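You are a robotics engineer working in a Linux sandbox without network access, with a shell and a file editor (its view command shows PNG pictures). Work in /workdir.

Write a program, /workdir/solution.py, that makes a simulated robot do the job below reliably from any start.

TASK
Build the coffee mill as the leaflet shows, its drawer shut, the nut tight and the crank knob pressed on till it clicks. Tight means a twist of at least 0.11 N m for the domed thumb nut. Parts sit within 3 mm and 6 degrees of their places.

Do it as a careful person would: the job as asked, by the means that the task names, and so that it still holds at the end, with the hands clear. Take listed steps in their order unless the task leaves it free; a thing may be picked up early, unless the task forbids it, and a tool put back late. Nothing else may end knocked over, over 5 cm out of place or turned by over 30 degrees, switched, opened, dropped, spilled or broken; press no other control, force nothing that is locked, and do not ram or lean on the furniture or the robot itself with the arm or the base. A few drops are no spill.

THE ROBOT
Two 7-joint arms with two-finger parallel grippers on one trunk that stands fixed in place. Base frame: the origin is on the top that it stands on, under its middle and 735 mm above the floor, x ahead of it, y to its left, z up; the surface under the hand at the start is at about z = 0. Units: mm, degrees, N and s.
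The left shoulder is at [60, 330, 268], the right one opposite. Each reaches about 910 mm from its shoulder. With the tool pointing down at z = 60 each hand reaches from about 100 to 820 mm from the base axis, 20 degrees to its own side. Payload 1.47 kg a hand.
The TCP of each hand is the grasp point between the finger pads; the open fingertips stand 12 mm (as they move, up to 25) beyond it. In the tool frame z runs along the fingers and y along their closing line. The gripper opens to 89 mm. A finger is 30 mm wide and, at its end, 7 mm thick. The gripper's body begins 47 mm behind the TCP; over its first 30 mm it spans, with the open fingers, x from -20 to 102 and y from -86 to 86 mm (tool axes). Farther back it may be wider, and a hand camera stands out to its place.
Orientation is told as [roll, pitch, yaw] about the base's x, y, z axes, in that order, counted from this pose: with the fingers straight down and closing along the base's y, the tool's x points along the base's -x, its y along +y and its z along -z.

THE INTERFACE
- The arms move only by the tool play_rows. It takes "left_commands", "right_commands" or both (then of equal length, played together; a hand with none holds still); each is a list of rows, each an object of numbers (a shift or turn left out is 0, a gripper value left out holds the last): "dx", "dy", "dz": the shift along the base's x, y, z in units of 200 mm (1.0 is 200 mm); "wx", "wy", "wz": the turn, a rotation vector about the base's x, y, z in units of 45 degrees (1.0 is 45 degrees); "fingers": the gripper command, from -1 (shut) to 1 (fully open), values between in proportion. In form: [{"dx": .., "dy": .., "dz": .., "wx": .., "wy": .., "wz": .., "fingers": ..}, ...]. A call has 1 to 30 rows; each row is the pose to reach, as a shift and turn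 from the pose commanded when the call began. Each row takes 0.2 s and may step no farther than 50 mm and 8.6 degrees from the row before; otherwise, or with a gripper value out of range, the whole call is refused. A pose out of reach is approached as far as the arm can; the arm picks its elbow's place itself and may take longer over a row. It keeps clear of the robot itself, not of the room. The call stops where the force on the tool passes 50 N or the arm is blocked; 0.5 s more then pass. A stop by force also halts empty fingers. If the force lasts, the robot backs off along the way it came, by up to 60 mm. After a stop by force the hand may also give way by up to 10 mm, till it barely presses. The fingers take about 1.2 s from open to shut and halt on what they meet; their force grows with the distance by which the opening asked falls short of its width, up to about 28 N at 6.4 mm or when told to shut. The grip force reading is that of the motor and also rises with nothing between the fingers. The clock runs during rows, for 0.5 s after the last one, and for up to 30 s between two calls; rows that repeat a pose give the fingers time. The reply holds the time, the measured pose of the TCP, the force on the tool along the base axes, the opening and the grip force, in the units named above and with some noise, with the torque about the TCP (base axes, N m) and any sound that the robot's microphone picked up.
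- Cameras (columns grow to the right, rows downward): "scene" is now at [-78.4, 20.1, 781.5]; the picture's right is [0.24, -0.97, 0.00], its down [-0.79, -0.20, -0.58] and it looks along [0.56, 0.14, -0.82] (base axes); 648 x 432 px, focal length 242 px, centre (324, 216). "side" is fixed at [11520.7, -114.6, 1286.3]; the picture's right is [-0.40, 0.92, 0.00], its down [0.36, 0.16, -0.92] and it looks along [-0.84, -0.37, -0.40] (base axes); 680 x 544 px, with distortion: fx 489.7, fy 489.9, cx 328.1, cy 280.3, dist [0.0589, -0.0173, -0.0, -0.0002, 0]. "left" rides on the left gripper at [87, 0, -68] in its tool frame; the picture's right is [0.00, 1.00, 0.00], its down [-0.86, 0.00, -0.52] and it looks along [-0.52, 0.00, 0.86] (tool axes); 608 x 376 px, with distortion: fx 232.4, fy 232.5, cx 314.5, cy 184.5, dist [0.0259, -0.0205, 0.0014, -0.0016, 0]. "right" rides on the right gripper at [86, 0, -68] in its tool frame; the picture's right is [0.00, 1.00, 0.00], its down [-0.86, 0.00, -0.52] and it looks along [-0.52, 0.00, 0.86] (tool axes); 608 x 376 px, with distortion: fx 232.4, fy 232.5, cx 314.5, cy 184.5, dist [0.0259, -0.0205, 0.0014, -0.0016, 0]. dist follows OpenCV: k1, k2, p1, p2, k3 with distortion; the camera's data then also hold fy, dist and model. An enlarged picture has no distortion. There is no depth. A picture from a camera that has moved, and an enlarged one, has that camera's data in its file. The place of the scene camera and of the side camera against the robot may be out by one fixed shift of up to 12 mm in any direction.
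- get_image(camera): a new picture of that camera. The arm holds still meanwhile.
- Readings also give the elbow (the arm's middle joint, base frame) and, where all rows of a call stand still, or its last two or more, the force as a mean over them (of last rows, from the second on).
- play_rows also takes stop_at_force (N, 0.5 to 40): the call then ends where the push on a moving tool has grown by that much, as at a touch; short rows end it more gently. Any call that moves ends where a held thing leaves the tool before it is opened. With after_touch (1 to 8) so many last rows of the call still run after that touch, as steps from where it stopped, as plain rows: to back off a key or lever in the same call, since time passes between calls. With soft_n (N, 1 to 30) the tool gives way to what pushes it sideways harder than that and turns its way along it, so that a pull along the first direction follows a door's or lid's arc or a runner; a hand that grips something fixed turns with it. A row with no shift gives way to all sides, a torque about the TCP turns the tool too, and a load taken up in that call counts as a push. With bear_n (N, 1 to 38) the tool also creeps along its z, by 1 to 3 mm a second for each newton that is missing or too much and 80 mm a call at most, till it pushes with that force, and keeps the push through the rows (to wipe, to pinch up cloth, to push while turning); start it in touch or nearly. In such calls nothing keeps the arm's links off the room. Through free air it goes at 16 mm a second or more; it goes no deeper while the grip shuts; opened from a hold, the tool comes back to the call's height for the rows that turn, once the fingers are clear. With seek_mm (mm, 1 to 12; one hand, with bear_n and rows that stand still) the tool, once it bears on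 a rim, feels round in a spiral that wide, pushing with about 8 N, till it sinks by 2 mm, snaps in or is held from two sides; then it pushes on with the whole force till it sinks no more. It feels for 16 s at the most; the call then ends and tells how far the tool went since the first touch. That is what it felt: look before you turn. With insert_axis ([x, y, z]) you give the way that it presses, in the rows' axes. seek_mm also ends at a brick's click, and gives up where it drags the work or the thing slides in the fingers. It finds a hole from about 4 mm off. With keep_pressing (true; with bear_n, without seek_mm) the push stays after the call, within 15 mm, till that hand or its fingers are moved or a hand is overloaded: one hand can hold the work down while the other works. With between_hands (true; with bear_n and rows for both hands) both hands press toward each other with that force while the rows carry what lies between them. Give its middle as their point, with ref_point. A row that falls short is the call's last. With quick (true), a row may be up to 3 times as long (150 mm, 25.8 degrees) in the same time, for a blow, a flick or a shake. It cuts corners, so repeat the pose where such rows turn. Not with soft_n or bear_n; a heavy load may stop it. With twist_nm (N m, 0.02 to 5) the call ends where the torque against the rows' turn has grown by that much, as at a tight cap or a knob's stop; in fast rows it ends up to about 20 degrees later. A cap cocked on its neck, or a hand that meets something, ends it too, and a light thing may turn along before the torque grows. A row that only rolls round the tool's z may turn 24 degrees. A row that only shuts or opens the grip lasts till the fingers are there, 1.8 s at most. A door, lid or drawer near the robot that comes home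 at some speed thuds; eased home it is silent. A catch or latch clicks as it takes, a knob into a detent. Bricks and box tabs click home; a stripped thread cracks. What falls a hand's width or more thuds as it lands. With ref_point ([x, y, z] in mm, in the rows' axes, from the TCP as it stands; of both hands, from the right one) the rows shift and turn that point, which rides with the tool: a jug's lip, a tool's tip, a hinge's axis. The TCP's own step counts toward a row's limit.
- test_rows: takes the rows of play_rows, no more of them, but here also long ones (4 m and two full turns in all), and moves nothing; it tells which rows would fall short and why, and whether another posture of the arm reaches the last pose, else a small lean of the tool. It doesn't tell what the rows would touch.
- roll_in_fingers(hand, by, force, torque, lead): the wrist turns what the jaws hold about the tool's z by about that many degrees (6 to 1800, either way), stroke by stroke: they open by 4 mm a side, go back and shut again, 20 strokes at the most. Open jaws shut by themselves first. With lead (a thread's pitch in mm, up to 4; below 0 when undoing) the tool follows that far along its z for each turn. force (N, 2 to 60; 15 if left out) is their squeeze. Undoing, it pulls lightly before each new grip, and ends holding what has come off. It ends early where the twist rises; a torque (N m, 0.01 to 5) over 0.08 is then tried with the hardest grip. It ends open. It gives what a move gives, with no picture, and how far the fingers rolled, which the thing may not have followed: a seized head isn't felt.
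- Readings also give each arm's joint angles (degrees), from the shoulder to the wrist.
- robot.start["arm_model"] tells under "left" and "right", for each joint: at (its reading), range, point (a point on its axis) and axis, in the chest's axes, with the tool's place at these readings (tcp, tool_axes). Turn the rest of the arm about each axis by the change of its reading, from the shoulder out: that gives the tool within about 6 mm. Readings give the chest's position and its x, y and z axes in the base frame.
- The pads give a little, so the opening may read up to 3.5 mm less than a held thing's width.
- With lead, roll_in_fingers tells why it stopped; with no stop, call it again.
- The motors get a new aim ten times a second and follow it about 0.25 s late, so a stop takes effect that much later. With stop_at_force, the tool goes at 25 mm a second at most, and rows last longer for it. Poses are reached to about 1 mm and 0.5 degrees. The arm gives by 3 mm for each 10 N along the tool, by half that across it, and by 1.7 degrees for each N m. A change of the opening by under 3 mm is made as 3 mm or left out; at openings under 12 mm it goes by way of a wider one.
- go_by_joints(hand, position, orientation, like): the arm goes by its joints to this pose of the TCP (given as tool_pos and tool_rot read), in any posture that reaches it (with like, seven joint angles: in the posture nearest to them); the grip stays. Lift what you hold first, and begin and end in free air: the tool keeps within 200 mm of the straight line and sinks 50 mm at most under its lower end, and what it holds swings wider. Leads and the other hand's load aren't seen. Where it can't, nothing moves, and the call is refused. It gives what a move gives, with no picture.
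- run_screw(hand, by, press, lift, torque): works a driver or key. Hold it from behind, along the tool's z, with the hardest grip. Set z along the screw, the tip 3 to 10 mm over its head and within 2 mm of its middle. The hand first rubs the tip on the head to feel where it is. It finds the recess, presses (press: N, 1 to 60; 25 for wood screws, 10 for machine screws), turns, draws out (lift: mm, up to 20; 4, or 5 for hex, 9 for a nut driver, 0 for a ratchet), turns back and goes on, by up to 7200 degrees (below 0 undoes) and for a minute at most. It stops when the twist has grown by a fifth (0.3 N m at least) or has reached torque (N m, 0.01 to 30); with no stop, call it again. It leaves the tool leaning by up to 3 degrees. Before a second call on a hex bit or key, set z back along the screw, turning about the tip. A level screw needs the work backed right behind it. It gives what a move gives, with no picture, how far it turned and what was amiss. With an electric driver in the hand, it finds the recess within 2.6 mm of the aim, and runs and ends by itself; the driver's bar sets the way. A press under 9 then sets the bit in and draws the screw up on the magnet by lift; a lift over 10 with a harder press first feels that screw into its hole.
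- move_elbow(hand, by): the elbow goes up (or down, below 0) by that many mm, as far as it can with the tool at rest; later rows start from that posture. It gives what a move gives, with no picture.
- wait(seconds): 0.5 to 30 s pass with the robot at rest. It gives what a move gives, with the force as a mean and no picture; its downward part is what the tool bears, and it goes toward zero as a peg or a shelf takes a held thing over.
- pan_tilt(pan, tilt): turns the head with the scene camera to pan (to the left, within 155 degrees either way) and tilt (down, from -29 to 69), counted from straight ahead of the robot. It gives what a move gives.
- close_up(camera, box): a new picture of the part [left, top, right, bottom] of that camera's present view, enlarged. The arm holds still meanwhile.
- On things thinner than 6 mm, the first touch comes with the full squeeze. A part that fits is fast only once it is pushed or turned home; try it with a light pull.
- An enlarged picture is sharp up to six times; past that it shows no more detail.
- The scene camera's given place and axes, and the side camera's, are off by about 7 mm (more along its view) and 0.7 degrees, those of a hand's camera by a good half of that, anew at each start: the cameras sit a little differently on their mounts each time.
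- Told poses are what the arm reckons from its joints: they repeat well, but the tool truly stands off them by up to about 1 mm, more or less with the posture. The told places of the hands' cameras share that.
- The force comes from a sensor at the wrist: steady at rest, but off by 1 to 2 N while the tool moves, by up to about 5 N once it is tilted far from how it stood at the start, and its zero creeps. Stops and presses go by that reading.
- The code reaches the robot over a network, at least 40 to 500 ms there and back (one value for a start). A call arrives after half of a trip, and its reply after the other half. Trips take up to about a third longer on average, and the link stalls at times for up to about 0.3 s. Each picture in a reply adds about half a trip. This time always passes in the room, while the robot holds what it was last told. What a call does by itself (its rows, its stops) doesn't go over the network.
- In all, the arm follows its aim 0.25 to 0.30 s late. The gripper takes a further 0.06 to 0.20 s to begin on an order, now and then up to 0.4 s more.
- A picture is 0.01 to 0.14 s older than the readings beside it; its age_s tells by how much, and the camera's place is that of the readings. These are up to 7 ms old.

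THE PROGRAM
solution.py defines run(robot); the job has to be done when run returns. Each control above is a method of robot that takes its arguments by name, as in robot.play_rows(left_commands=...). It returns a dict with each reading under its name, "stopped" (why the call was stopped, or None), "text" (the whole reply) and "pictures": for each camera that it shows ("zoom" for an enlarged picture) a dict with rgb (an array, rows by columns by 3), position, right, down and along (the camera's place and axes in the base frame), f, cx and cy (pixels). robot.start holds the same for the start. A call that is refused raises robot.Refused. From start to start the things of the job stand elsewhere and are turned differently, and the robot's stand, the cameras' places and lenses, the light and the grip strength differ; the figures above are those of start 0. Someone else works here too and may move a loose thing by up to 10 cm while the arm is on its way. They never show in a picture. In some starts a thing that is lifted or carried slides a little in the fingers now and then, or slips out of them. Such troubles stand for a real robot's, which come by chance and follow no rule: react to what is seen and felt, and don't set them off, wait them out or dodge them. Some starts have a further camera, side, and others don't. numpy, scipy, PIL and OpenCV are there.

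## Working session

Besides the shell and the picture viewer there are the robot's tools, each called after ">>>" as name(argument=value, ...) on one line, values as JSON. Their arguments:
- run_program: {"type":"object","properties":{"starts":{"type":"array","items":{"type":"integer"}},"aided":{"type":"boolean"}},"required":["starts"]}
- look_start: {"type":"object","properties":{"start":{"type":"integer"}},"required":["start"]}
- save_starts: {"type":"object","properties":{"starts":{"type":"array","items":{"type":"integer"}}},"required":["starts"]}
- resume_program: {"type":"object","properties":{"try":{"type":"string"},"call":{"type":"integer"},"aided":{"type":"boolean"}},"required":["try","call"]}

Start 0 reads:
time: 0.0
left_tool_pos: [371.5, 326.9, 306.2]
left_tool_rot: [0.0, -0.1, 0.0]
left_force: [0.0, 0.0, 0.1]
left_moment: [0.0, 0.0, 0.0]
left_finger_gap: 88.9
left_grasp_force: 0.1
left_joint angles: [43.1, -40.2, -30.8, 133.2, -19.4, 83.1, -159.0]
left_elbow: [-35.1, 455.1, 521.1]
right_tool_pos: [461.5, -32.5, 380.8]
right_tool_rot: [0.0, 0.0, 0.0]
right_force: [-0.1, 0.2, 0.2]
right_moment: [-0.03, -0.02, 0.0]
right_finger_gap: 88.9
right_grasp_force: 0.0
right_joint angles: [24.5, 5.6, 13.0, 85.3, -1.3, 89.2, -142.5]
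right_elbow: [126.9, -286.0, 555.1]
chest position: [-0.0, 0.1, 268.0]
chest axes: [[1.0, 0.0, 0.0], [0.0, 1.0, 0.0], [0.0, 0.0, 1.0]]
head pan, tilt: [13.9, 54.7]
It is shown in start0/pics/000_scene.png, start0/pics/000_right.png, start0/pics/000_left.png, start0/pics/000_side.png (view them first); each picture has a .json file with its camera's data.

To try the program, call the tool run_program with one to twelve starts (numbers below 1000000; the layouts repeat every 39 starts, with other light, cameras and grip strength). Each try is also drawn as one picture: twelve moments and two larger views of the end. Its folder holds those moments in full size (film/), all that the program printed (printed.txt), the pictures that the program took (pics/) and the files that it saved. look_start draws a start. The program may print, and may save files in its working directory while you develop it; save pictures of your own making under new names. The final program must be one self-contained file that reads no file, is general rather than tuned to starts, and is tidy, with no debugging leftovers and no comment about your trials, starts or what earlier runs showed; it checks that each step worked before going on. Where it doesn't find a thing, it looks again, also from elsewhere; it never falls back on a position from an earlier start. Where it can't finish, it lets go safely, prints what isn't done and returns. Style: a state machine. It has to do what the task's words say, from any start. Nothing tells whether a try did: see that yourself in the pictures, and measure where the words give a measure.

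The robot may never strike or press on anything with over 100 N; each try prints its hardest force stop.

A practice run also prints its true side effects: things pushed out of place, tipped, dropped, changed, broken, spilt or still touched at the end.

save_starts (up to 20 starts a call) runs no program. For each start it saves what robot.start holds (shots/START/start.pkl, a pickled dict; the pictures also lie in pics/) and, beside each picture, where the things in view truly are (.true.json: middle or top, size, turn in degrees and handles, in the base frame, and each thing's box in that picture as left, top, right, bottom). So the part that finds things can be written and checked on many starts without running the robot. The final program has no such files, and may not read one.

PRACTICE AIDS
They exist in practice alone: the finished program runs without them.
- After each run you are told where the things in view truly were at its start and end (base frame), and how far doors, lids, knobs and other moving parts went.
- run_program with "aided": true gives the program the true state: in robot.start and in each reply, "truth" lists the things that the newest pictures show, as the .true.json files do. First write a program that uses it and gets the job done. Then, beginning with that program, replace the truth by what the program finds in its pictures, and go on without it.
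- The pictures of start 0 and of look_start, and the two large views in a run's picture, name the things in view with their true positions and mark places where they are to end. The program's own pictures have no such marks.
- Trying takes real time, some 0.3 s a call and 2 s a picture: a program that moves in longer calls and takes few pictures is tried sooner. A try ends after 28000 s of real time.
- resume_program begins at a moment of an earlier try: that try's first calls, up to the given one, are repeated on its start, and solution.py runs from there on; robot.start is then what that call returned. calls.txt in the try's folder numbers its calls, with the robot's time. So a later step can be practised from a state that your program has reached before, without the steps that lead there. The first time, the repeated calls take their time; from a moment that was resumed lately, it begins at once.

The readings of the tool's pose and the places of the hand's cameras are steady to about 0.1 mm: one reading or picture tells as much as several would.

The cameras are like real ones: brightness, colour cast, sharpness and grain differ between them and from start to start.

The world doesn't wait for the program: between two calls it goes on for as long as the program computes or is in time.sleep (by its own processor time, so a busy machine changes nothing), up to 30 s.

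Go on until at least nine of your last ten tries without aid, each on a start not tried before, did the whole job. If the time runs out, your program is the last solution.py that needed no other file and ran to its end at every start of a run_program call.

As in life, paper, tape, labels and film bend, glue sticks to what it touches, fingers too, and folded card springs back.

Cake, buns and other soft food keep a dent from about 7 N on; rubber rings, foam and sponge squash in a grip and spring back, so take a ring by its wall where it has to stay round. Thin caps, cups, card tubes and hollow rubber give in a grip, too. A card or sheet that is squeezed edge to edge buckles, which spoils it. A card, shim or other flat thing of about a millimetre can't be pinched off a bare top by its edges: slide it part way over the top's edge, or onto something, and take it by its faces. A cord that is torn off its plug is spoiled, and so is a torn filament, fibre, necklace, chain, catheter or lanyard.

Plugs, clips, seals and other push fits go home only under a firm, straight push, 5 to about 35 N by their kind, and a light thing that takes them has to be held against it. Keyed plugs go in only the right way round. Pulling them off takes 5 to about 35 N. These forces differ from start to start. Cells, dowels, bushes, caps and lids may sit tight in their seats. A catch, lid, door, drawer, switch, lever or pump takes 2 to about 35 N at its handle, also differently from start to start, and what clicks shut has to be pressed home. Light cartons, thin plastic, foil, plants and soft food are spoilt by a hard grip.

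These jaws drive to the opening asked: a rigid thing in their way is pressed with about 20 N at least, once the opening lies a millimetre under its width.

```bash
cd /workdir; ls -laR . | head -60; nproc; free -g; python3 -c "import cv2, scipy, numpy; print(cv2.__version__, scipy.__version__, numpy.__version__)"; python3 --version
```

```text
.:
total 16
drwxr-xr-x  4 agent agent 4096 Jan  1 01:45 .
drwxr-xr-x 22 root  root  4096 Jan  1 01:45 ..
drwxr-xr-x  2 agent agent 4096 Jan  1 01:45 pics
drwxr-xr-x  3 agent agent 4096 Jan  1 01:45 start0

./pics:
total 8
drwxr-xr-x 2 agent agent 4096 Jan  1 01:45 .
drwxr-xr-x 4 agent agent 4096 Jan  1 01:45 ..

./start0:
total 12
drwxr-xr-x 3 agent agent 4096 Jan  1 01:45 .
drwxr-xr-x 4 agent agent 4096 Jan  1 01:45 ..
drwxr-xr-x 2 agent agent 4096 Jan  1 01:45 pics

./start0/pics:
total 1824
drwxr-xr-x 2 agent agent   4096 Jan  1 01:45 .
drwxr-xr-x 3 agent agent   4096 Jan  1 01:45 ..
-rw-r--r-- 1 agent agent    273 Jan  1  1970 000_left.json
-rw-r--r-- 1 agent agent 399195 Jan  1  1970 000_left.png
-rw-r--r-- 1 agent agent    271 Jan  1  1970 000_right.json
-rw-r--r-- 1 agent agent 331077 Jan  1  1970 000_right.png
-rw-r--r-- 1 agent agent    192 Jan  1  1970 000_scene.json
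-rw-r--r-- 1 agent agent 426232 Jan  1  1970 000_scene.png
-rw-r--r-- 1 agent agent    276 Jan  1  1970 000_side.json
-rw-r--r-- 1 agent agent 678922 Jan  1  1970 000_side.png
2
               total        used        free      shared  buff/cache   available
Mem:               3           0           3           0           0           3
Swap:              0           0           0
4.12.0 1.16.1 2.3.5
Python 3.13.15
```

View /workdir/start0/pics/000_scene.png

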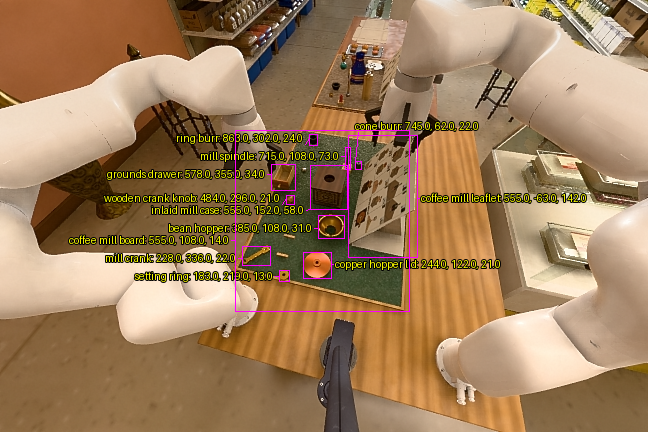

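View /workdir/start0/pics/000_right.png

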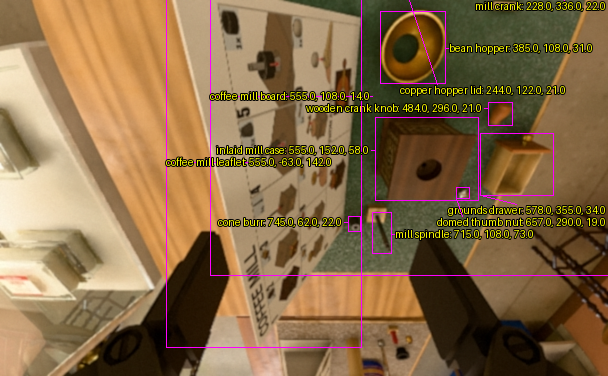

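View /workdir/start0/pics/000_left.png

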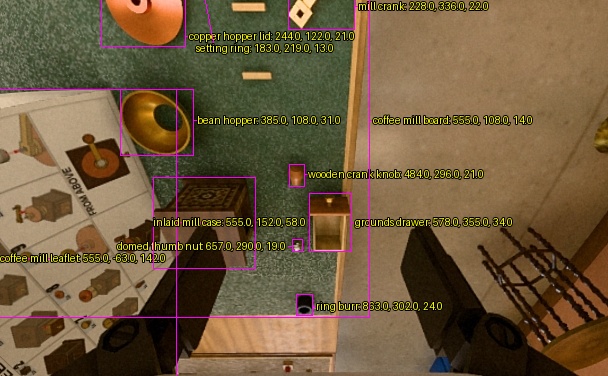

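View /workdir/start0/pics/000_side.png

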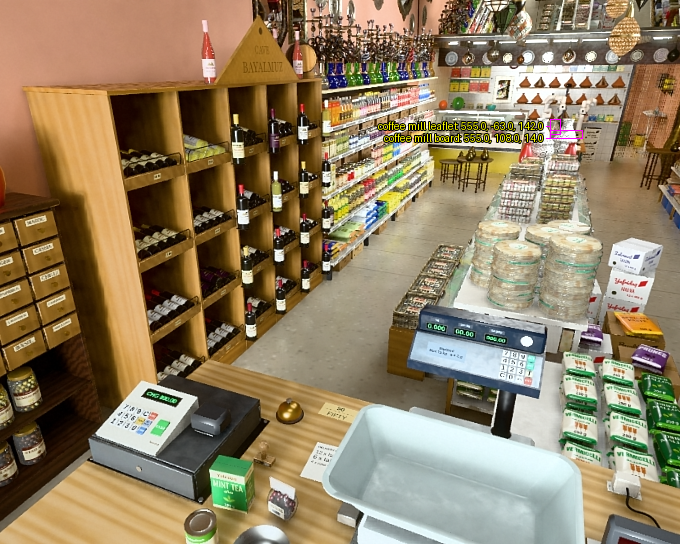

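>>> save_starts(starts=[0,1,2,3,4,5,6,7,8,9,10,11,12,13,14,15,16,17,18,19])

```text
shots/0: start.pkl, pics/000_scene.true.json, pics/000_right.true.json, pics/000_left.true.json, pics/000_side.true.json
shots/1: start.pkl, pics/000_scene.true.json, pics/000_right.true.json, pics/000_left.true.json, pics/000_side.true.json
shots/2: start.pkl, pics/000_scene.true.json, pics/000_right.true.json, pics/000_left.true.json
shots/3: start.pkl, pics/000_scene.true.json, pics/000_right.true.json, pics/000_left.true.json, pics/000_side.true.json
shots/4: start.pkl, pics/000_scene.true.json, pics/000_right.true.json, pics/000_left.true.json, pics/000_side.true.json
shots/5: start.pkl, pics/000_scene.true.json, pics/000_right.true.json, pics/000_left.true.json, pics/000_side.true.json
shots/6: start.pkl, pics/000_scene.true.json, pics/000_right.true.json, pics/000_left.true.json, pics/000_side.true.json
shots/7: start.pkl, pics/000_scene.true.json, pics/000_right.true.json, pics/000_left.true.json, pics/000_side.true.json
shots/8: start.pkl, pics/000_scene.true.json, pics/000_right.true.json, pics/000_left.true.json, pics/000_side.true.json
shots/9: start.pkl, pics/000_scene.true.json, pics/000_right.true.json, pics/000_left.true.json
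shots/10: start.pkl, pics/000_scene.true.json, pics/000_right.true.json, pics/000_left.true.json, pics/000_side.true.json
shots/11: start.pkl, pics/000_scene.true.json, pics/000_right.true.json, pics/000_left.true.json, pics/000_side.true.json
shots/12: start.pkl, pics/000_scene.true.json, pics/000_right.true.json, pics/000_left.true.json
shots/13: start.pkl, pics/000_scene.true.json, pics/000_right.true.json, pics/000_left.true.json, pics/000_side.true.json
shots/14: start.pkl, pics/000_scene.true.json, pics/000_right.true.json, pics/000_left.true.json
shots/15: start.pkl, pics/000_scene.true.json, pics/000_right.true.json, pics/000_left.true.json, pics/000_side.true.json
shots/16: start.pkl, pics/000_scene.true.json, pics/000_right.true.json, pics/000_left.true.json
shots/17: start.pkl, pics/000_scene.true.json, pics/000_right.true.json, pics/000_left.true.json
shots/18: start.pkl, pics/000_scene.true.json, pics/000_right.true.json, pics/000_left.true.json
shots/19: start.pkl, pics/000_scene.true.json, pics/000_right.true.json, pics/000_left.true.json, pics/000_side.true.json
```

```bash
cd /workdir; cat start0/pics/*.json; ls -R shots | head -40
```

```text
{"position": [285.0, 326.1, 373.5], "right": [-0.0011, 1.0, -0.0008], "down": [0.8561, 0.0013, 0.5168], "along": [0.5168, -0.0001, -0.8561], "f": 232.4, "cx": 314.5, "cy": 184.5, "fy": 232.5, "dist": [0.0259, -0.0205, 0.0014, -0.0016, 0], "model": "radial", "age_s": 0.028}{"position": [374.0, -32.6, 449.0], "right": [-0.0015, 1.0, -0.0008], "down": [0.8564, 0.0017, 0.5163], "along": [0.5163, 0.0001, -0.8564], "f": 232.4, "cx": 314.5, "cy": 184.5, "fy": 232.5, "dist": [0.0259, -0.0205, 0.0014, -0.0016, 0], "model": "radial", "age_s": 0.02}{"position": [-78.4, 20.1, 781.5], "right": [0.2394, -0.9709, 0.0], "down":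 [-0.7925, -0.1954, -0.5778], "along": [0.561, 0.1383, -0.8162], "f": 242.3, "cx": 324.0, "cy": 216.0, "age_s": 0.04}{"position": [11520.7, -114.6, 1286.3], "right": [-0.4018, 0.9157, 0.0], "down": [0.3639, 0.1597, -0.9176], "along": [-0.8403, -0.3687, -0.3974], "f": 489.7, "cx": 328.1, "cy": 280.3, "fy": 489.9, "dist": [0.0589, -0.0173, -0.0, -0.0002, 0], "model": "radial", "age_s": 0.027}shots:
0
1
10
11
12
13
14
15
16
17
18
19
2
3
4
5
6
7
8
9

shots/0:
pics
start.pkl

shots/0/pics:
000_left.json
000_left.png
000_left.true.json
000_right.json
000_right.png
000_right.true.json
000_scene.json
000_scene.png
000_scene.true.json
000_side.json
000_side.png
000_side.true.json
```

>>> save_starts(starts=[20,21,22,23,24,25,26,27,28,29,30,31,32,33,34,35,36,37,38,39])

```text
shots/20: start.pkl, pics/000_scene.true.json, pics/000_right.true.json, pics/000_left.true.json, pics/000_side.true.json
shots/21: start.pkl, pics/000_scene.true.json, pics/000_right.true.json, pics/000_left.true.json, pics/000_side.true.json
shots/22: start.pkl, pics/000_scene.true.json, pics/000_right.true.json, pics/000_left.true.json
shots/23: start.pkl, pics/000_scene.true.json, pics/000_right.true.json, pics/000_left.true.json
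shots/24: start.pkl, pics/000_scene.true.json, pics/000_right.true.json, pics/000_left.true.json, pics/000_side.true.json
shots/25: start.pkl, pics/000_scene.true.json, pics/000_right.true.json, pics/000_left.true.json
shots/26: start.pkl, pics/000_scene.true.json, pics/000_right.true.json, pics/000_left.true.json, pics/000_side.true.json
shots/27: start.pkl, pics/000_scene.true.json, pics/000_right.true.json, pics/000_left.true.json, pics/000_side.true.json
shots/28: start.pkl, pics/000_scene.true.json, pics/000_right.true.json, pics/000_left.true.json, pics/000_side.true.json
shots/29: start.pkl, pics/000_scene.true.json, pics/000_right.true.json, pics/000_left.true.json
shots/30: start.pkl, pics/000_scene.true.json, pics/000_right.true.json, pics/000_left.true.json, pics/000_side.true.json
shots/31: start.pkl, pics/000_scene.true.json, pics/000_right.true.json, pics/000_left.true.json, pics/000_side.true.json
shots/32: start.pkl, pics/000_scene.true.json, pics/000_right.true.json, pics/000_left.true.json
shots/33: start.pkl, pics/000_scene.true.json, pics/000_right.true.json, pics/000_left.true.json, pics/000_side.true.json
shots/34: start.pkl, pics/000_scene.true.json, pics/000_right.true.json, pics/000_left.true.json, pics/000_side.true.json
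shots/35: start.pkl, pics/000_scene.true.json, pics/000_right.true.json, pics/000_left.true.json, pics/000_side.true.json
shots/36: start.pkl, pics/000_scene.true.json, pics/000_right.true.json, pics/000_left.true.json, pics/000_side.true.json
shots/37: start.pkl, pics/000_scene.true.json, pics/000_right.true.json, pics/000_left.true.json
shots/38: start.pkl, pics/000_scene.true.json, pics/000_right.true.json, pics/000_left.true.json
shots/39: start.pkl, pics/000_scene.true.json, pics/000_right.true.json, pics/000_left.true.json, pics/000_side.true.json
```

```bash
cd /workdir; cat shots/0/pics/000_scene.true.json; echo; cat shots/0/pics/000_left.true.json; python3 -c "
import pickle
d=pickle.load(open('shots/0/start.pkl','rb'))
for k,v in d.items():
    if k=='pictures':
        for c,p in v.items(): print(c,{a:(b if a!='rgb' else b.shape) for a,b in p.items()})
    else: print(k,':',v)
"
```

```text
{"time_s": 0.0, "things": [{"name": "grounds drawer", "centre": [578.0, 355.0, 34.0], "size": [72.0, 120.0, 50.0], "yaw": -90.0, "tilt": 0, "foot_top_z": [9.0, 59.0], "box": [271, 164, 295, 190]}, {"name": "mill spindle", "centre": [715.0, 108.0, 73.0], "size": [22.0, 22.0, 125.0], "yaw": 180.0, "tilt": 0, "foot_top_z": [11.0, 136.0], "box": [345, 147, 350, 169]}, {"name": "cone burr", "centre": [745.0, 62.0, 22.0], "size": [27.0, 26.0, 25.0], "yaw": -176.0, "tilt": 0, "foot_top_z": [9.0, 34.0], "box": [355, 161, 361, 169]}, {"name": "ring burr", "centre": [863.0, 302.0, 24.0], "size": [40.0, 40.0, 30.0], "yaw": -93.0, "tilt": 0, "foot_top_z": [9.0, 39.0], "box": [309, 134, 317, 145]}, {"name": "bean hopper", "centre": [385.0, 108.0, 31.0], "size": [91.0, 91.0, 44.0], "yaw": 180.0, "tilt": 0, "foot_top_z": [9.0, 53.0], "box": [318, 215, 344, 238]}, {"name": "copper hopper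 lid", "centre": [244.0, 122.0, 21.0], "size": [92.0, 88.0, 24.0], "yaw": -94.0, "tilt": 0, "foot_top_z": [9.0, 33.0], "box": [303, 252, 331, 278]}, {"name": "setting ring", "centre": [183.0, 219.0, 13.0], "size": [34.0, 34.0, 8.0], "yaw": 13.0, "tilt": 0, "foot_top_z": [9.0, 18.0], "box": [279, 270, 289, 281]}, {"name": "mill crank", "centre": [228.0, 336.0, 22.0], "size": [99.0, 22.0, 26.0], "yaw": 139.0, "tilt": 0, "foot_top_z": [9.0, 35.0], "box": [242, 246, 270, 265]}, {"name": "domed thumb nut", "centre": [657.0, 290.0, 19.0], "size": [23.0, 23.0, 20.0], "yaw": 46.0, "tilt": 0, "foot_top_z": [9.0, 29.0]}, {"name": "wooden crank knob", "centre": [484.0, 296.0, 21.0], "size": [27.0, 26.0, 36.0], "yaw": -92.0, "tilt": 77, "foot_top_z": [4.0, 38.0], "box": [286, 195, 294, 204]}, {"name": "coffee mill leaflet", "centre": [555.0, -63.0, 142.0], "size": [420.0, 193.0, 265.0], "yaw": 180.0, "tilt": 0, "foot_top_z": [9.0, 274.0], "box": [348, 135, 417, 257]}, {"name": "inlaid mill case", "centre": [555.0, 152.0, 58.0], "size": [124.0, 118.0, 98.0], "yaw": 180.0, "tilt": 0, "foot_top_z": [9.0, 107.0], "box": [310, 165, 347, 209]}, {"name": "coffee mill board", "centre": [555.0, 108.0, 14.0], "size": [780.0, 560.0, 27.0], "yaw": 180.0, "tilt": 0, "foot_top_z": [0.0, 27.0], "box": [235, 130, 409, 311]}]}
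{"time_s": 0.0, "things": [{"name": "grounds drawer", "centre": [578.0, 355.0, 34.0], "size": [72.0, 120.0, 50.0], "yaw": -90.0, "tilt": 0, "foot_top_z": [9.0, 59.0], "box": [309, 193, 351, 251]}, {"name": "mill spindle", "centre": [715.0, 108.0, 73.0], "size": [22.0, 22.0, 125.0], "yaw": 180.0, "tilt": 0, "foot_top_z": [11.0, 136.0]}, {"name": "cone burr", "centre": [745.0, 62.0, 22.0], "size": [27.0, 26.0, 25.0], "yaw": -176.0, "tilt": 0, "foot_top_z": [9.0, 34.0]}, {"name": "ring burr", "centre": [863.0, 302.0, 24.0], "size": [40.0, 40.0, 30.0], "yaw": -93.0, "tilt": 0, "foot_top_z": [9.0, 39.0], "box": [296, 294, 312, 315]}, {"name": "bean hopper", "centre": [385.0, 108.0, 31.0], "size": [91.0, 91.0, 44.0], "yaw": 180.0, "tilt": 0, "foot_top_z": [9.0, 53.0], "box": [120, 89, 193, 155]}, {"name": "copper hopper lid", "centre": [244.0, 122.0, 21.0], "size": [92.0, 88.0, 24.0], "yaw": -94.0, "tilt": 0, "foot_top_z": [9.0, 33.0], "box": [101, -49, 185, 46]}, {"name": "setting ring", "centre": [183.0, 219.0, 13.0], "size": [34.0, 34.0, 8.0], "yaw": 13.0, "tilt": 0, "foot_top_z": [9.0, 18.0], "box": [196, -79, 231, -45]}, {"name": "mill crank", "centre": [228.0, 336.0, 22.0], "size": [99.0, 22.0, 26.0], "yaw": 139.0, "tilt": 0, "foot_top_z": [9.0, 35.0], "box": [288, -63, 354, 29]}, {"name": "domed thumb nut", "centre": [657.0, 290.0, 19.0], "size": [23.0, 23.0, 20.0], "yaw": 46.0, "tilt": 0, "foot_top_z": [9.0, 29.0], "box": [292, 239, 302, 251]}, {"name": "wooden crank knob", "centre": [484.0, 296.0, 21.0], "size": [27.0, 26.0, 36.0], "yaw": -92.0, "tilt": 77, "foot_top_z": [4.0, 38.0], "box": [289, 164, 304, 186]}, {"name": "coffee mill leaflet", "centre": [555.0, -63.0, 142.0], "size": [420.0, 193.0, 265.0], "yaw": 180.0, "tilt": 0, "foot_top_z": [9.0, 274.0], "box": [-45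, 89, 176, 427]}, {"name": "inlaid mill case", "centre": [555.0, 152.0, 58.0], "size": [124.0, 118.0, 98.0], "yaw": 180.0, "tilt": 0, "foot_top_z": [9.0, 107.0], "box": [153, 177, 255, 268]}, {"name": "coffee mill board", "centre": [555.0, 108.0, 14.0], "size": [780.0, 560.0, 27.0], "yaw": 180.0, "tilt": 0, "foot_top_z": [0.0, 27.0], "box": [-38, -79, 369, 317]}]}stopped : None
text : time: 0.0
left_tool_pos: [371.5, 326.9, 306.2]
left_tool_rot: [0.0, -0.1, 0.0]
left_force: [0.0, 0.0, 0.1]
left_moment: [0.0, 0.0, 0.0]
left_finger_gap: 88.9
left_grasp_force: 0.1
left_joint angles: [43.1, -40.2, -30.8, 133.2, -19.4, 83.1, -159.0]
left_elbow: [-35.1, 455.1, 521.1]
right_tool_pos: [461.5, -32.5, 380.8]
right_tool_rot: [0.0, 0.0, 0.0]
right_force: [-0.1, 0.2, 0.2]
right_moment: [-0.03, -0.02, 0.0]
right_finger_gap: 88.9
right_grasp_force: 0.0
right_joint angles: [24.5, 5.6, 13.0, 85.3, -1.3, 89.2, -142.5]
right_elbow: [126.9, -286.0, 555.1]
chest position: [-0.0, 0.1, 268.0]
chest axes: [[1.0, 0.0, 0.0], [0.0, 1.0, 0.0], [0.0, 0.0, 1.0]]
head pan, tilt: [13.9, 54.7]
time : 0.0
left_tool_pos : [371.5, 326.9, 306.2]
left_tool_rot : [0.0, -0.1, 0.0]
left_force : [0.0, 0.0, 0.1]
left_moment : [0.0, 0.0, 0.0]
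left_finger_gap : 88.9
left_grasp_force : 0.1
left_joint angles : [43.1, -40.2, -30.8, 133.2, -19.4, 83.1, -159.0]
left_elbow : [-35.1, 455.1, 521.1]
right_tool_pos : [461.5, -32.5, 380.8]
right_tool_rot : [0.0, 0.0, 0.0]
right_force : [-0.1, 0.2, 0.2]
right_moment : [-0.03, -0.02, 0.0]
right_finger_gap : 88.9
right_grasp_force : 0.0
right_joint angles : [24.5, 5.6, 13.0, 85.3, -1.3, 89.2, -142.5]
right_elbow : [126.9, -286.0, 555.1]
chest position : [-0.0, 0.1, 268.0]
chest axes : [[1.0, 0.0, 0.0], [0.0, 1.0, 0.0], [0.0, 0.0, 1.0]]
head pan, tilt : [13.9, 54.7]
scene {'position': array([-78.4,  20.1, 781.5]), 'right': array([ 0.2394, -0.9709,  0.    ]), 'down': array([-0.7925, -0.1954, -0.5778]), 'along': array([ 0.561 ,  0.1383, -0.8162]), 'f': 242.3, 'cx': 324.0, 'cy': 216.0, 'age_s': 0.04, 'rgb': (432, 648, 3)}
right {'position': array([374. , -32.6, 449. ]), 'right': array([-1.5e-03,  1.0e+00, -8.0e-04]), 'down': array([0.8564, 0.0017, 0.5163]), 'along': array([ 5.163e-01,  1.000e-04, -8.564e-01]), 'f': 232.4, 'cx': 314.5, 'cy': 184.5, 'fy': 232.5, 'dist': array([ 0.0259, -0.0205,  0.0014, -0.0016,  0.    ]), 'model': 'radial', 'age_s': 0.02, 'rgb': (376, 608, 3)}
left {'position': array([285. , 326.1, 373.5]), 'right': array([-1.1e-03,  1.0e+00, -8.0e-04]), 'down': array([0.8561, 0.0013, 0.5168]), 'along': array([ 5.168e-01, -1.000e-04, -8.561e-01]), 'f': 232.4, 'cx': 314.5, 'cy': 184.5, 'fy': 232.5, 'dist': array([ 0.0259, -0.0205,  0.0014, -0.0016,  0.    ]), 'model': 'radial', 'age_s': 0.028, 'rgb': (376, 608, 3)}
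side {'position': array([11520.7,  -114.6,  1286.3]), 'right': array([-0.4018,  0.9157,  0.    ]), 'down': array([ 0.3639,  0.1597, -0.9176]), 'along': array([-0.8403, -0.3687, -0.3974]), 'f': 489.7, 'cx': 328.1, 'cy': 280.3, 'fy': 489.9, 'dist': array([ 0.0589, -0.0173, -0.    , -0.0002,  0.    ]), 'model': 'radial', 'age_s': 0.027, 'rgb': (544, 680, 3)}
arm_model : {'left': {'at': [43.12, -40.2, -30.81, 133.19, -19.45, 83.12, -158.99], 'range': [[-175.0, 175.0], [-116.0, 118.0], [-175.0, 175.0], [-3.0, 181.0], [-175.0, 175.0], [-95.0, 178.0], [-175.0, 175.0]], 'point': [[60.0, 330.0, 0.0], [60.0, 330.0, 0.0], [-78.0, 459.3, 223.8], [-34.5, 455.3, 252.9], [300.3, 354.3, 284.9], [300.3, 354.3, 284.9], [371.3, 327.0, 187.9]], 'axis': [[0.0, 0.0, -1.0], [0.6835, 0.73, 0.0], [0.4711, -0.4411, -0.7638], [0.3014, 0.8943, -0.3306], [-0.9268, 0.3563, 0.1187], [0.3588, 0.9334, 0.0], [-0.0011, 0.0004, 1.0]], 'slides': [False, False, False, False, False, False, False], 'tcp': [371.5, 326.9, 38.1], 'tool_axes': [[-1.0, 0.0003, -0.0011], [0.0003, 1.0, -0.0004], [0.0011, -0.0004, -1.0]]}, 'right': {'at': [24.49, 5.6, 13.03, 85.32, -1.28, 89.24, -142.55], 'range': [[-175.0, 175.0], [-116.0, 118.0], [-175.0, 175.0], [-3.0, 181.0], [-175.0, 175.0], [-95.0, 178.0], [-175.0, 175.0]], 'point': [[60.0, -330.0, 0.0], [60.0, -330.0, 0.0], [86.0, -318.2, 291.6], [127.4, -286.3, 286.7], [401.1, -78.7, 359.5], [401.1, -78.7, 359.5], [461.4, -32.5, 262.5]], 'axis': [[0.0, 0.0, 1.0], [-0.4145, 0.9101, 0.0], [0.0887, 0.0404, 0.9952], [-0.608, 0.7937, 0.022], [0.7936, 0.6083, -0.0134], [-0.6083, 0.7937, -0.0003], [0.0001, -0.0003, -1.0]], 'slides': [False, False, False, False, False, False, False], 'tcp': [461.4, -32.5, 112.7], 'tool_axes': [[-1.0, -0.0003, -0.0001], [-0.0003, 1.0, -0.0003], [0.0001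, -0.0003, -1.0]]}}
```

```bash
cd /workdir; cat > /workdir/tools_truth.py <<'E'
import json,glob,pickle
def truth(s):
    T={}
    for f in sorted(glob.glob(f'/workdir/shots/{s}/pics/*.true.json')):
        for t in json.load(open(f))['things']:
            T.setdefault(t['name'],t)
    return T
E
python3 -c "
from tools_truth import *
for s in range(40):
    T=truth(s)
    d=pickle.load(open(f'shots/{s}/start.pkl','rb'))
    print('==',s,d['left_tool_pos'],d['right_tool_pos'],d['chest position'],d['head pan, tilt'], d['pictures']['scene']['position'], d['pictures']['scene']['f'], d['pictures']['left']['f'], d['arm_model']['left']['point'][0])
    if s<8:
      for n,t in T.items(): print('   ',n,t['centre'],t['size'],t['yaw'],t['tilt'],t['foot_top_z'])
"
```

```text
== 0 [371.5, 326.9, 306.2] [461.5, -32.5, 380.8] [-0.0, 0.1, 268.0] [13.9, 54.7] [-78.4  20.1 781.5] 242.3 232.4 [60.0, 330.0, 0.0]
    grounds drawer [578.0, 355.0, 34.0] [72.0, 120.0, 50.0] -90.0 0 [9.0, 59.0]
    mill spindle [715.0, 108.0, 73.0] [22.0, 22.0, 125.0] 180.0 0 [11.0, 136.0]
    cone burr [745.0, 62.0, 22.0] [27.0, 26.0, 25.0] -176.0 0 [9.0, 34.0]
    ring burr [863.0, 302.0, 24.0] [40.0, 40.0, 30.0] -93.0 0 [9.0, 39.0]
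    bean hopper [385.0, 108.0, 31.0] [91.0, 91.0, 44.0] 180.0 0 [9.0, 53.0]
    copper hopper lid [244.0, 122.0, 21.0] [92.0, 88.0, 24.0] -94.0 0 [9.0, 33.0]
    setting ring [183.0, 219.0, 13.0] [34.0, 34.0, 8.0] 13.0 0 [9.0, 18.0]
    mill crank [228.0, 336.0, 22.0] [99.0, 22.0, 26.0] 139.0 0 [9.0, 35.0]
    domed thumb nut [657.0, 290.0, 19.0] [23.0, 23.0, 20.0] 46.0 0 [9.0, 29.0]
    wooden crank knob [484.0, 296.0, 21.0] [27.0, 26.0, 36.0] -92.0 77 [4.0, 38.0]
    coffee mill leaflet [555.0, -63.0, 142.0] [420.0, 193.0, 265.0] 180.0 0 [9.0, 274.0]
    inlaid mill case [555.0, 152.0, 58.0] [124.0, 118.0, 98.0] 180.0 0 [9.0, 107.0]
    coffee mill board [555.0, 108.0, 14.0] [780.0, 560.0, 27.0] 180.0 0 [0.0, 27.0]
== 1 [352.4, 417.7, 340.5] [462.7, -4.1, 353.2] [-0.0, 0.1, 267.9] [26.3, 58.9] [-89.8  34.7 775.6] 322.2 232.4 [60.0, 330.0, 0.0]
    grounds drawer [562.0, 282.0, 34.0] [72.0, 120.0, 50.0] 106.0 0 [9.0, 59.0]
    mill spindle [715.0, 108.0, 73.0] [22.0, 22.0, 125.0] 180.0 0 [11.0, 136.0]
    cone burr [857.0, 109.0, 22.0] [27.0, 26.0, 25.0] 45.0 0 [9.0, 34.0]
    ring burr [755.0, 168.0, 24.0] [40.0, 40.0, 30.0] -135.0 0 [9.0, 39.0]
    bean hopper [405.0, 125.0, 31.0] [91.0, 91.0, 44.0] 20.0 0 [9.0, 53.0]
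    copper hopper lid [241.0, 97.0, 21.0] [92.0, 88.0, 24.0] 117.0 0 [9.0, 33.0]
    setting ring [244.0, 348.0, 13.0] [34.0, 34.0, 8.0] 177.0 0 [9.0, 18.0]
    mill crank [376.0, 244.0, 26.0] [99.0, 22.0, 26.0] 158.0 5 [9.0, 43.0]
    domed thumb nut [340.0, 361.0, 19.0] [23.0, 23.0, 20.0] -2.0 0 [9.0, 29.0]
    wooden crank knob [274.0, 224.0, 21.0] [27.0, 26.0, 36.0] -128.0 77 [4.0, 38.0]
    coffee mill leaflet [555.0, -63.0, 142.0] [420.0, 193.0, 265.0] 180.0 0 [9.0, 274.0]
    inlaid mill case [555.0, 152.0, 58.0] [124.0, 118.0, 98.0] 180.0 0 [9.0, 107.0]
    coffee mill board [555.0, 108.0, 14.0] [780.0, 560.0, 27.0] 180.0 0 [0.0, 27.0]
== 2 [462.7, -11.9, 327.9] [421.9, -442.2, 380.4] [0.0, 0.1, 268.0] [-19.5, 53.9] [-79.8 -28.4 782.6] 260.8 232.4 [60.0, 330.0, 0.0]
    grounds drawer [403.0, -336.0, 34.0] [72.0, 120.0, 50.0] -92.0 0 [9.0, 59.0]
    mill spindle [385.0, -158.0, 73.0] [22.0, 22.0, 125.0] 0.0 0 [11.0, 136.0]
    cone burr [215.0, -195.0, 22.0] [27.0, 26.0, 25.0] -124.0 0 [9.0, 34.0]
    ring burr [285.0, -241.0, 24.0] [40.0, 40.0, 30.0] 52.0 0 [9.0, 39.0]
    bean hopper [693.0, -175.0, 31.0] [91.0, 91.0, 44.0] 72.0 0 [9.0, 53.0]
    copper hopper lid [866.0, -179.0, 21.0] [92.0, 88.0, 24.0] -22.0 0 [9.0, 33.0]
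    setting ring [592.0, -400.0, 13.0] [34.0, 34.0, 8.0] -11.0 0 [9.0, 18.0]
    mill crank [898.0, -350.0, 22.0] [99.0, 22.0, 26.0] 154.0 0 [9.0, 35.0]
    domed thumb nut [672.0, -327.0, 19.0] [23.0, 23.0, 20.0] -170.0 0 [9.0, 29.0]
    wooden crank knob [630.0, -297.0, 21.0] [27.0, 26.0, 36.0] -76.0 77 [4.0, 38.0]
    coffee mill leaflet [545.0, 13.0, 142.0] [420.0, 193.0, 265.0] 0.0 0 [9.0, 274.0]
    inlaid mill case [545.0, -202.0, 58.0] [124.0, 118.0, 98.0] 0.0 0 [9.0, 107.0]
    coffee mill board [545.0, -158.0, 14.0] [780.0, 560.0, 27.0] 0.0 0 [0.0, 27.0]
== 3 [319.7, 25.6, 392.4] [363.6, -332.6, 332.8] [0.1, -0.0, 268.0] [-18.4, 53.7] [-78.9 -27.  783.1] 282.6 232.4 [60.0, 330.0, 0.0]
    grounds drawer [402.0, -257.0, 34.0] [72.0, 120.0, 50.0] -85.0 0 [9.0, 59.0]
    mill spindle [385.0, -108.0, 73.0] [22.0, 22.0, 125.0] 0.0 0 [11.0, 136.0]
    cone burr [265.0, -116.0, 22.0] [27.0, 26.0, 25.0] 136.0 0 [9.0, 34.0]
    ring burr [385.0, -356.0, 24.0] [40.0, 40.0, 30.0] -93.0 0 [9.0, 39.0]
    bean hopper [714.0, -131.0, 31.0] [91.0, 91.0, 44.0] 163.0 0 [9.0, 53.0]
    copper hopper lid [882.0, -69.0, 21.0] [92.0, 88.0, 24.0] 126.0 0 [9.0, 33.0]
    setting ring [532.0, -378.0, 13.0] [34.0, 34.0, 8.0] 11.0 0 [9.0, 18.0]
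    mill crank [533.0, -360.0, 30.0] [99.0, 22.0, 26.0] -140.0 10 [9.0, 51.0]
    domed thumb nut [796.0, -190.0, 19.0] [23.0, 23.0, 20.0] 98.0 0 [9.0, 29.0]
    wooden crank knob [599.0, -269.0, 21.0] [27.0, 26.0, 36.0] -113.0 77 [0.0, 42.0]
    inlaid mill case [545.0, -152.0, 58.0] [124.0, 118.0, 98.0] 0.0 0 [9.0, 107.0]
    coffee mill leaflet [545.0, 63.0, 142.0] [420.0, 193.0, 265.0] 0.0 0 [9.0, 274.0]
    coffee mill board [545.0, -108.0, 14.0] [780.0, 560.0, 27.0] 0.0 0 [0.0, 27.0]
== 4 [404.8, 496.9, 307.5] [391.8, -3.6, 389.8] [-0.0, 0.1, 268.1] [26.8, 58.9] [-90.1  35.2 775.6] 314.3 232.4 [60.0, 330.0, 0.0]
    grounds drawer [669.0, 300.0, 34.0] [72.0, 120.0, 50.0] 107.0 0 [9.0, 59.0]
    mill spindle [715.0, 108.0, 73.0] [22.0, 22.0, 125.0] -180.0 0 [11.0, 136.0]
    cone burr [882.0, 94.0, 22.0] [27.0, 26.0, 25.0] 59.0 0 [9.0, 34.0]
    ring burr [806.0, 343.0, 24.0] [40.0, 40.0, 30.0] 176.0 0 [9.0, 39.0]
    bean hopper [385.0, 108.0, 31.0] [91.0, 91.0, 44.0] -180.0 0 [9.0, 53.0]
    copper hopper lid [249.0, 49.0, 21.0] [92.0, 88.0, 24.0] -24.0 0 [9.0, 33.0]
    setting ring [236.0, 366.0, 13.0] [34.0, 34.0, 8.0] -27.0 0 [9.0, 18.0]
    mill crank [418.0, 229.0, 22.0] [99.0, 22.0, 26.0] -13.0 0 [9.0, 35.0]
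    domed thumb nut [424.0, 362.0, 19.0] [23.0, 23.0, 20.0] -39.0 0 [9.0, 29.0]
    wooden crank knob [374.0, 368.0, 21.0] [27.0, 26.0, 36.0] -77.0 77 [4.0, 38.0]
    coffee mill leaflet [555.0, -62.0, 142.0] [420.0, 193.0, 265.0] -180.0 0 [9.0, 274.0]
    inlaid mill case [555.0, 152.0, 58.0] [124.0, 118.0, 98.0] -180.0 0 [9.0, 107.0]
    coffee mill board [555.0, 108.0, 14.0] [780.0, 560.0, 27.0] -180.0 0 [0.0, 27.0]
== 5 [391.6, -9.1, 397.8] [357.8, -292.9, 385.8] [0.1, 0.1, 268.0] [-15.7, 54.2] [-78.4 -22.9 782.3] 260.6 232.4 [60.0, 330.0, 0.0]
    grounds drawer [545.0, -294.0, 34.0] [72.0, 120.0, 50.0] -155.0 0 [9.0, 59.0]
    mill spindle [385.0, -108.0, 73.0] [22.0, 22.0, 125.0] 0.0 0 [11.0, 136.0]
    cone burr [251.0, -124.0, 22.0] [27.0, 26.0, 25.0] 64.0 0 [9.0, 34.0]
    ring burr [379.0, -277.0, 24.0] [40.0, 40.0, 30.0] -106.0 0 [9.0, 39.0]
    bean hopper [715.0, -108.0, 31.0] [91.0, 91.0, 44.0] 0.0 0 [9.0, 53.0]
    copper hopper lid [876.0, -49.0, 21.0] [92.0, 88.0, 24.0] -118.0 0 [9.0, 33.0]
    setting ring [643.0, -334.0, 13.0] [34.0, 34.0, 8.0] 9.0 0 [9.0, 18.0]
    mill crank [828.0, -212.0, 22.0] [99.0, 22.0, 26.0] -149.0 0 [9.0, 35.0]
    domed thumb nut [639.0, -212.0, 19.0] [23.0, 23.0, 20.0] 100.0 0 [9.0, 29.0]
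    wooden crank knob [919.0, -279.0, 21.0] [27.0, 26.0, 36.0] -146.0 77 [4.0, 38.0]
    coffee mill leaflet [545.0, 63.0, 142.0] [420.0, 193.0, 265.0] 0.0 0 [9.0, 274.0]
    inlaid mill case [545.0, -152.0, 58.0] [124.0, 118.0, 98.0] 0.0 0 [9.0, 107.0]
    coffee mill board [545.0, -108.0, 14.0] [780.0, 560.0, 27.0] 0.0 0 [0.0, 27.0]
== 6 [462.3, 11.7, 312.7] [430.8, -444.9, 342.9] [-0.0, 0.1, 267.8] [-9.9, 55.3] [-78.  -14.4 780.7] 326.5 232.4 [60.0, 330.0, 0.0]
    grounds drawer [354.0, -258.0, 34.0] [72.0, 120.0, 50.0] -5.0 0 [9.0, 59.0]
    mill spindle [385.0, -108.0, 73.0] [22.0, 22.0, 125.0] 0.0 0 [11.0, 136.0]
    cone burr [452.0, -111.0, 22.0] [27.0, 26.0, 25.0] 102.0 0 [9.0, 34.0]
    ring burr [232.0, -246.0, 24.0] [40.0, 40.0, 30.0] -124.0 0 [9.0, 39.0]
    bean hopper [710.0, -123.0, 31.0] [91.0, 91.0, 44.0] 6.0 0 [9.0, 53.0]
    copper hopper lid [839.0, -39.0, 21.0] [92.0, 88.0, 24.0] -136.0 0 [9.0, 33.0]
    setting ring [469.0, -373.0, 13.0] [34.0, 34.0, 8.0] 134.0 0 [9.0, 18.0]
    mill crank [888.0, -258.0, 22.0] [99.0, 22.0, 26.0] 103.0 0 [9.0, 35.0]
    domed thumb nut [551.0, -252.0, 19.0] [23.0, 23.0, 20.0] -160.0 0 [9.0, 29.0]
    wooden crank knob [527.0, -380.0, 21.0] [27.0, 26.0, 36.0] 169.0 76 [-1.0, 42.0]
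    coffee mill leaflet [545.0, 63.0, 142.0] [420.0, 193.0, 265.0] 0.0 0 [9.0, 274.0]
    inlaid mill case [545.0, -152.0, 58.0] [124.0, 118.0, 98.0] 0.0 0 [9.0, 107.0]
    coffee mill board [545.0, -108.0, 14.0] [780.0, 560.0, 27.0] 0.0 0 [0.0, 27.0]
== 7 [462.6, 5.6, 356.2] [388.2, -389.6, 292.3] [-0.0, -0.0, 268.1] [-14.1, 53.2] [-76.6 -20.9 783.8] 268.1 232.4 [60.0, 330.0, 0.0]
    grounds drawer [253.0, -213.0, 34.0] [72.0, 120.0, 50.0] 39.0 0 [9.0, 59.0]
    mill spindle [385.0, -108.0, 73.0] [22.0, 22.0, 125.0] 0.0 0 [11.0, 136.0]
    cone burr [424.0, -106.0, 22.0] [27.0, 26.0, 25.0] 3.0 0 [9.0, 34.0]
    ring burr [465.0, -369.0, 24.0] [40.0, 40.0, 30.0] 109.0 0 [9.0, 39.0]
    bean hopper [693.0, -125.0, 31.0] [91.0, 91.0, 44.0] -65.0 0 [9.0, 53.0]
    copper hopper lid [881.0, -93.0, 21.0] [92.0, 88.0, 24.0] 92.0 0 [9.0, 33.0]
    setting ring [705.0, -253.0, 13.0] [34.0, 34.0, 8.0] 151.0 0 [9.0, 18.0]
    mill crank [642.0, -344.0, 22.0] [99.0, 22.0, 26.0] -138.0 0 [9.0, 35.0]
    domed thumb nut [873.0, -292.0, 19.0] [23.0, 23.0, 20.0] 100.0 0 [9.0, 29.0]
    wooden crank knob [739.0, -341.0, 21.0] [27.0, 26.0, 36.0] -12.0 77 [4.0, 38.0]
    coffee mill leaflet [545.0, 63.0, 142.0] [420.0, 193.0, 265.0] 0.0 0 [9.0, 274.0]
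    inlaid mill case [545.0, -152.0, 58.0] [124.0, 118.0, 98.0] 0.0 0 [9.0, 107.0]
    coffee mill board [545.0, -108.0, 14.0] [780.0, 560.0, 27.0] 0.0 0 [0.0, 27.0]
== 8 [369.2, 279.0, 357.8] [462.7, 6.1, 361.7] [-0.1, 0.1, 267.9] [16.9, 55.5] [-80.5  24.2 780.4] 245.7 232.4 [60.0, 330.0, 0.0]
== 9 [390.7, -23.1, 390.5] [360.0, -351.6, 353.7] [0.0, 0.1, 267.9] [-13.6, 55.5] [-79.3 -19.6 780.3] 271.3 232.4 [60.0, 330.0, 0.0]
== 10 [462.1, 30.8, 360.1] [412.9, -430.3, 391.1] [0.1, -0.1, 267.8] [-16.5, 55.0] [-79.8 -23.7 781.1] 334.4 232.4 [60.0, 330.0, 0.0]
== 11 [525.8, 23.4, 308.9] [436.9, -395.7, 296.4] [0.2, 0.0, 268.0] [-17.8, 53.8] [-78.9 -26.1 782.8] 266.8 232.4 [60.0, 330.0, 0.0]
== 12 [386.2, 65.8, 353.7] [324.7, -329.5, 388.6] [-0.0, -0.0, 267.9] [-13.5, 53.4] [-76.6 -20.1 783.5] 260.3 232.4 [60.0, 330.0, 0.0]
== 13 [455.8, 79.9, 384.7] [461.6, -451.0, 318.9] [-0.1, 0.0, 268.0] [-10.3, 52.3] [-74.3 -15.6 785.2] 246.6 232.4 [60.0, 330.0, 0.0]
== 14 [385.7, 511.8, 312.8] [391.9, 0.5, 382.1] [-0.2, -0.0, 268.0] [15.3, 55.9] [-80.4  21.7 779.8] 332.7 232.4 [60.0, 330.0, 0.0]
== 15 [436.1, 481.8, 323.2] [463.1, -2.3, 335.4] [-0.1, -0.2, 268.0] [25.6, 56.8] [-86.7  35.  778.5] 319.7 232.4 [60.0, 330.0, 0.0]
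== 16 [462.6, 11.8, 352.5] [327.6, -326.8, 399.7] [0.0, 0.2, 268.0] [-14.8, 54.0] [-77.8 -21.7 782.6] 315.8 232.4 [60.0, 330.0, 0.0]
== 17 [389.7, -37.0, 312.2] [386.4, -438.9, 342.9] [-0.0, -0.1, 268.0] [-33.3, 50.3] [-85.1 -49.2 788.2] 323.0 232.4 [60.0, 330.0, 0.0]
== 18 [389.0, -41.6, 306.2] [418.8, -409.4, 356.2] [-0.2, 0.1, 268.0] [-38.7, 51.9] [-91.6 -54.8 785.8] 296.4 232.4 [60.0, 330.0, 0.0]
== 19 [374.1, 411.1, 299.3] [462.7, 15.8, 319.9] [0.0, 0.1, 267.9] [19.4, 55.4] [-81.6  27.6 780.5] 270.9 232.4 [60.0, 330.0, 0.0]
== 20 [336.2, 317.4, 345.8] [461.7, -31.6, 354.7] [-0.0, 0.1, 268.0] [18.1, 54.5] [-79.9  26.2 781.8] 307.6 232.4 [60.0, 330.0, 0.0]
== 21 [364.0, 287.1, 361.4] [390.8, 15.4, 372.2] [-0.0, 0.0, 267.9] [16.3, 54.6] [-79.3  23.6 781.7] 326.1 232.4 [60.0, 330.0, 0.0]
== 22 [354.5, 298.1, 339.2] [462.5, 14.1, 297.7] [-0.0, 0.1, 268.1] [20.6, 55.6] [-82.4  29.2 780.2] 259.2 232.4 [60.0, 330.0, 0.0]
== 23 [463.0, -3.7, 368.9] [371.2, -521.3, 351.1] [-0.1, 0.0, 268.1] [-38.9, 47.7] [-87.9 -58.2 792.3] 242.1 232.4 [60.0, 330.0, 0.0]
== 24 [462.6, -17.3, 319.6] [460.1, -479.6, 318.4] [-0.0, 0.1, 267.9] [-26.0, 57.0] [-87.2 -35.5 778.3] 306.8 232.4 [60.0, 330.0, 0.0]
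== 25 [370.6, 277.0, 361.3] [386.5, -63.7, 329.2] [-0.0, -0.2, 268.1] [33.8, 55.4] [-90.9  46.3 780.6] 252.9 232.4 [60.0, 330.0, 0.0]
== 26 [462.3, -20.0, 331.3] [502.0, -439.6, 320.6] [-0.1, -0.0, 267.8] [-22.6, 56.7] [-84.9 -31.2 778.6] 286.1 232.4 [60.0, 330.0, 0.0]
== 27 [462.5, 2.4, 341.5] [411.9, -446.9, 343.4] [-0.1, 0.1, 268.1] [-20.0, 56.0] [-82.6 -28.3 779.7] 257.5 232.4 [60.0, 330.0, 0.0]
== 28 [317.7, 43.2, 402.2] [355.3, -295.8, 361.7] [0.0, 0.0, 267.9] [-12.9, 55.6] [-79.2 -18.5 780.2] 319.2 232.4 [60.0, 330.0, 0.0]
== 29 [449.5, 466.6, 380.8] [319.4, -24.7, 387.1] [-0.1, -0.1, 268.1] [14.2, 55.2] [-79.2  20.4 780.7] 322.2 232.4 [60.0, 330.0, 0.0]
== 30 [520.4, 37.6, 323.5] [422.7, -481.5, 375.5] [0.0, 0.1, 267.9] [-31.8, 63.6] [-99.3 -37.5 769.4] 244.8 232.4 [60.0, 330.0, 0.0]
== 31 [462.9, -2.5, 369.6] [390.1, -364.5, 293.3] [0.1, -0.2, 267.9] [-20.2, 53.3] [-79.5 -29.6 783.5] 258.6 232.4 [60.0, 330.0, 0.0]
== 32 [463.0, 5.3, 299.2] [339.2, -390.4, 352.3] [0.1, -0.0, 268.0] [-11.1, 56.1] [-79.3 -15.9 779.6] 258.8 232.4 [60.0, 330.0, 0.0]
== 33 [390.6, -26.6, 371.0] [408.2, -406.3, 343.5] [-0.1, -0.1, 268.0] [-13.3, 55.3] [-79.  -19.2 780.6] 287.4 232.4 [60.0, 330.0, 0.0]
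== 34 [462.6, -22.1, 318.0] [356.6, -295.2, 358.8] [-0.1, 0.1, 268.0] [-35.8, 54.4] [-91.5 -49.3 781.9] 261.9 232.4 [60.0, 330.0, 0.0]
== 35 [462.9, -1.5, 317.4] [342.9, -412.0, 357.3] [-0.0, 0.1, 268.0] [-16.9, 55.9] [-81.  -24.1 779.8] 254.0 232.4 [60.0, 330.0, 0.0]
== 36 [319.0, 28.9, 387.5] [458.1, -426.8, 302.4] [0.0, 0.0, 268.1] [-16.8, 54.2] [-78.9 -24.5 782.2] 267.5 232.4 [60.0, 330.0, 0.0]
== 37 [388.1, 52.2, 315.3] [346.9, -306.1, 395.7] [-0.1, 0.2, 268.0] [-13.9, 52.9] [-76.1 -20.6 784.3] 262.2 232.4 [60.0, 330.0, 0.0]
== 38 [462.1, -15.4, 367.7] [343.6, -309.7, 342.2] [0.0, -0.1, 267.9] [-15.1, 53.5] [-77.3 -22.3 783.4] 242.9 232.4 [60.0, 330.0, 0.0]
== 39 [344.2, 402.9, 333.9] [462.7, 9.8, 338.7] [0.1, -0.0, 268.1] [13.8, 55.2] [-79.   19.9 780.8] 291.6 232.4 [60.0, 330.0, 0.0]
```

```bash
cd /workdir; python3 -c "
from PIL import Image
for k in range(0,2):
    W=Image.new('RGB',(648*3,432*3))
    for i in range(9):
        W.paste(Image.open(f'shots/{k*9+i}/pics/000_scene.png'),((i%3)*648,(i//3)*432))
    W.save(f'/tmp/m{k}.png')
"
```

```text
(no output)
```

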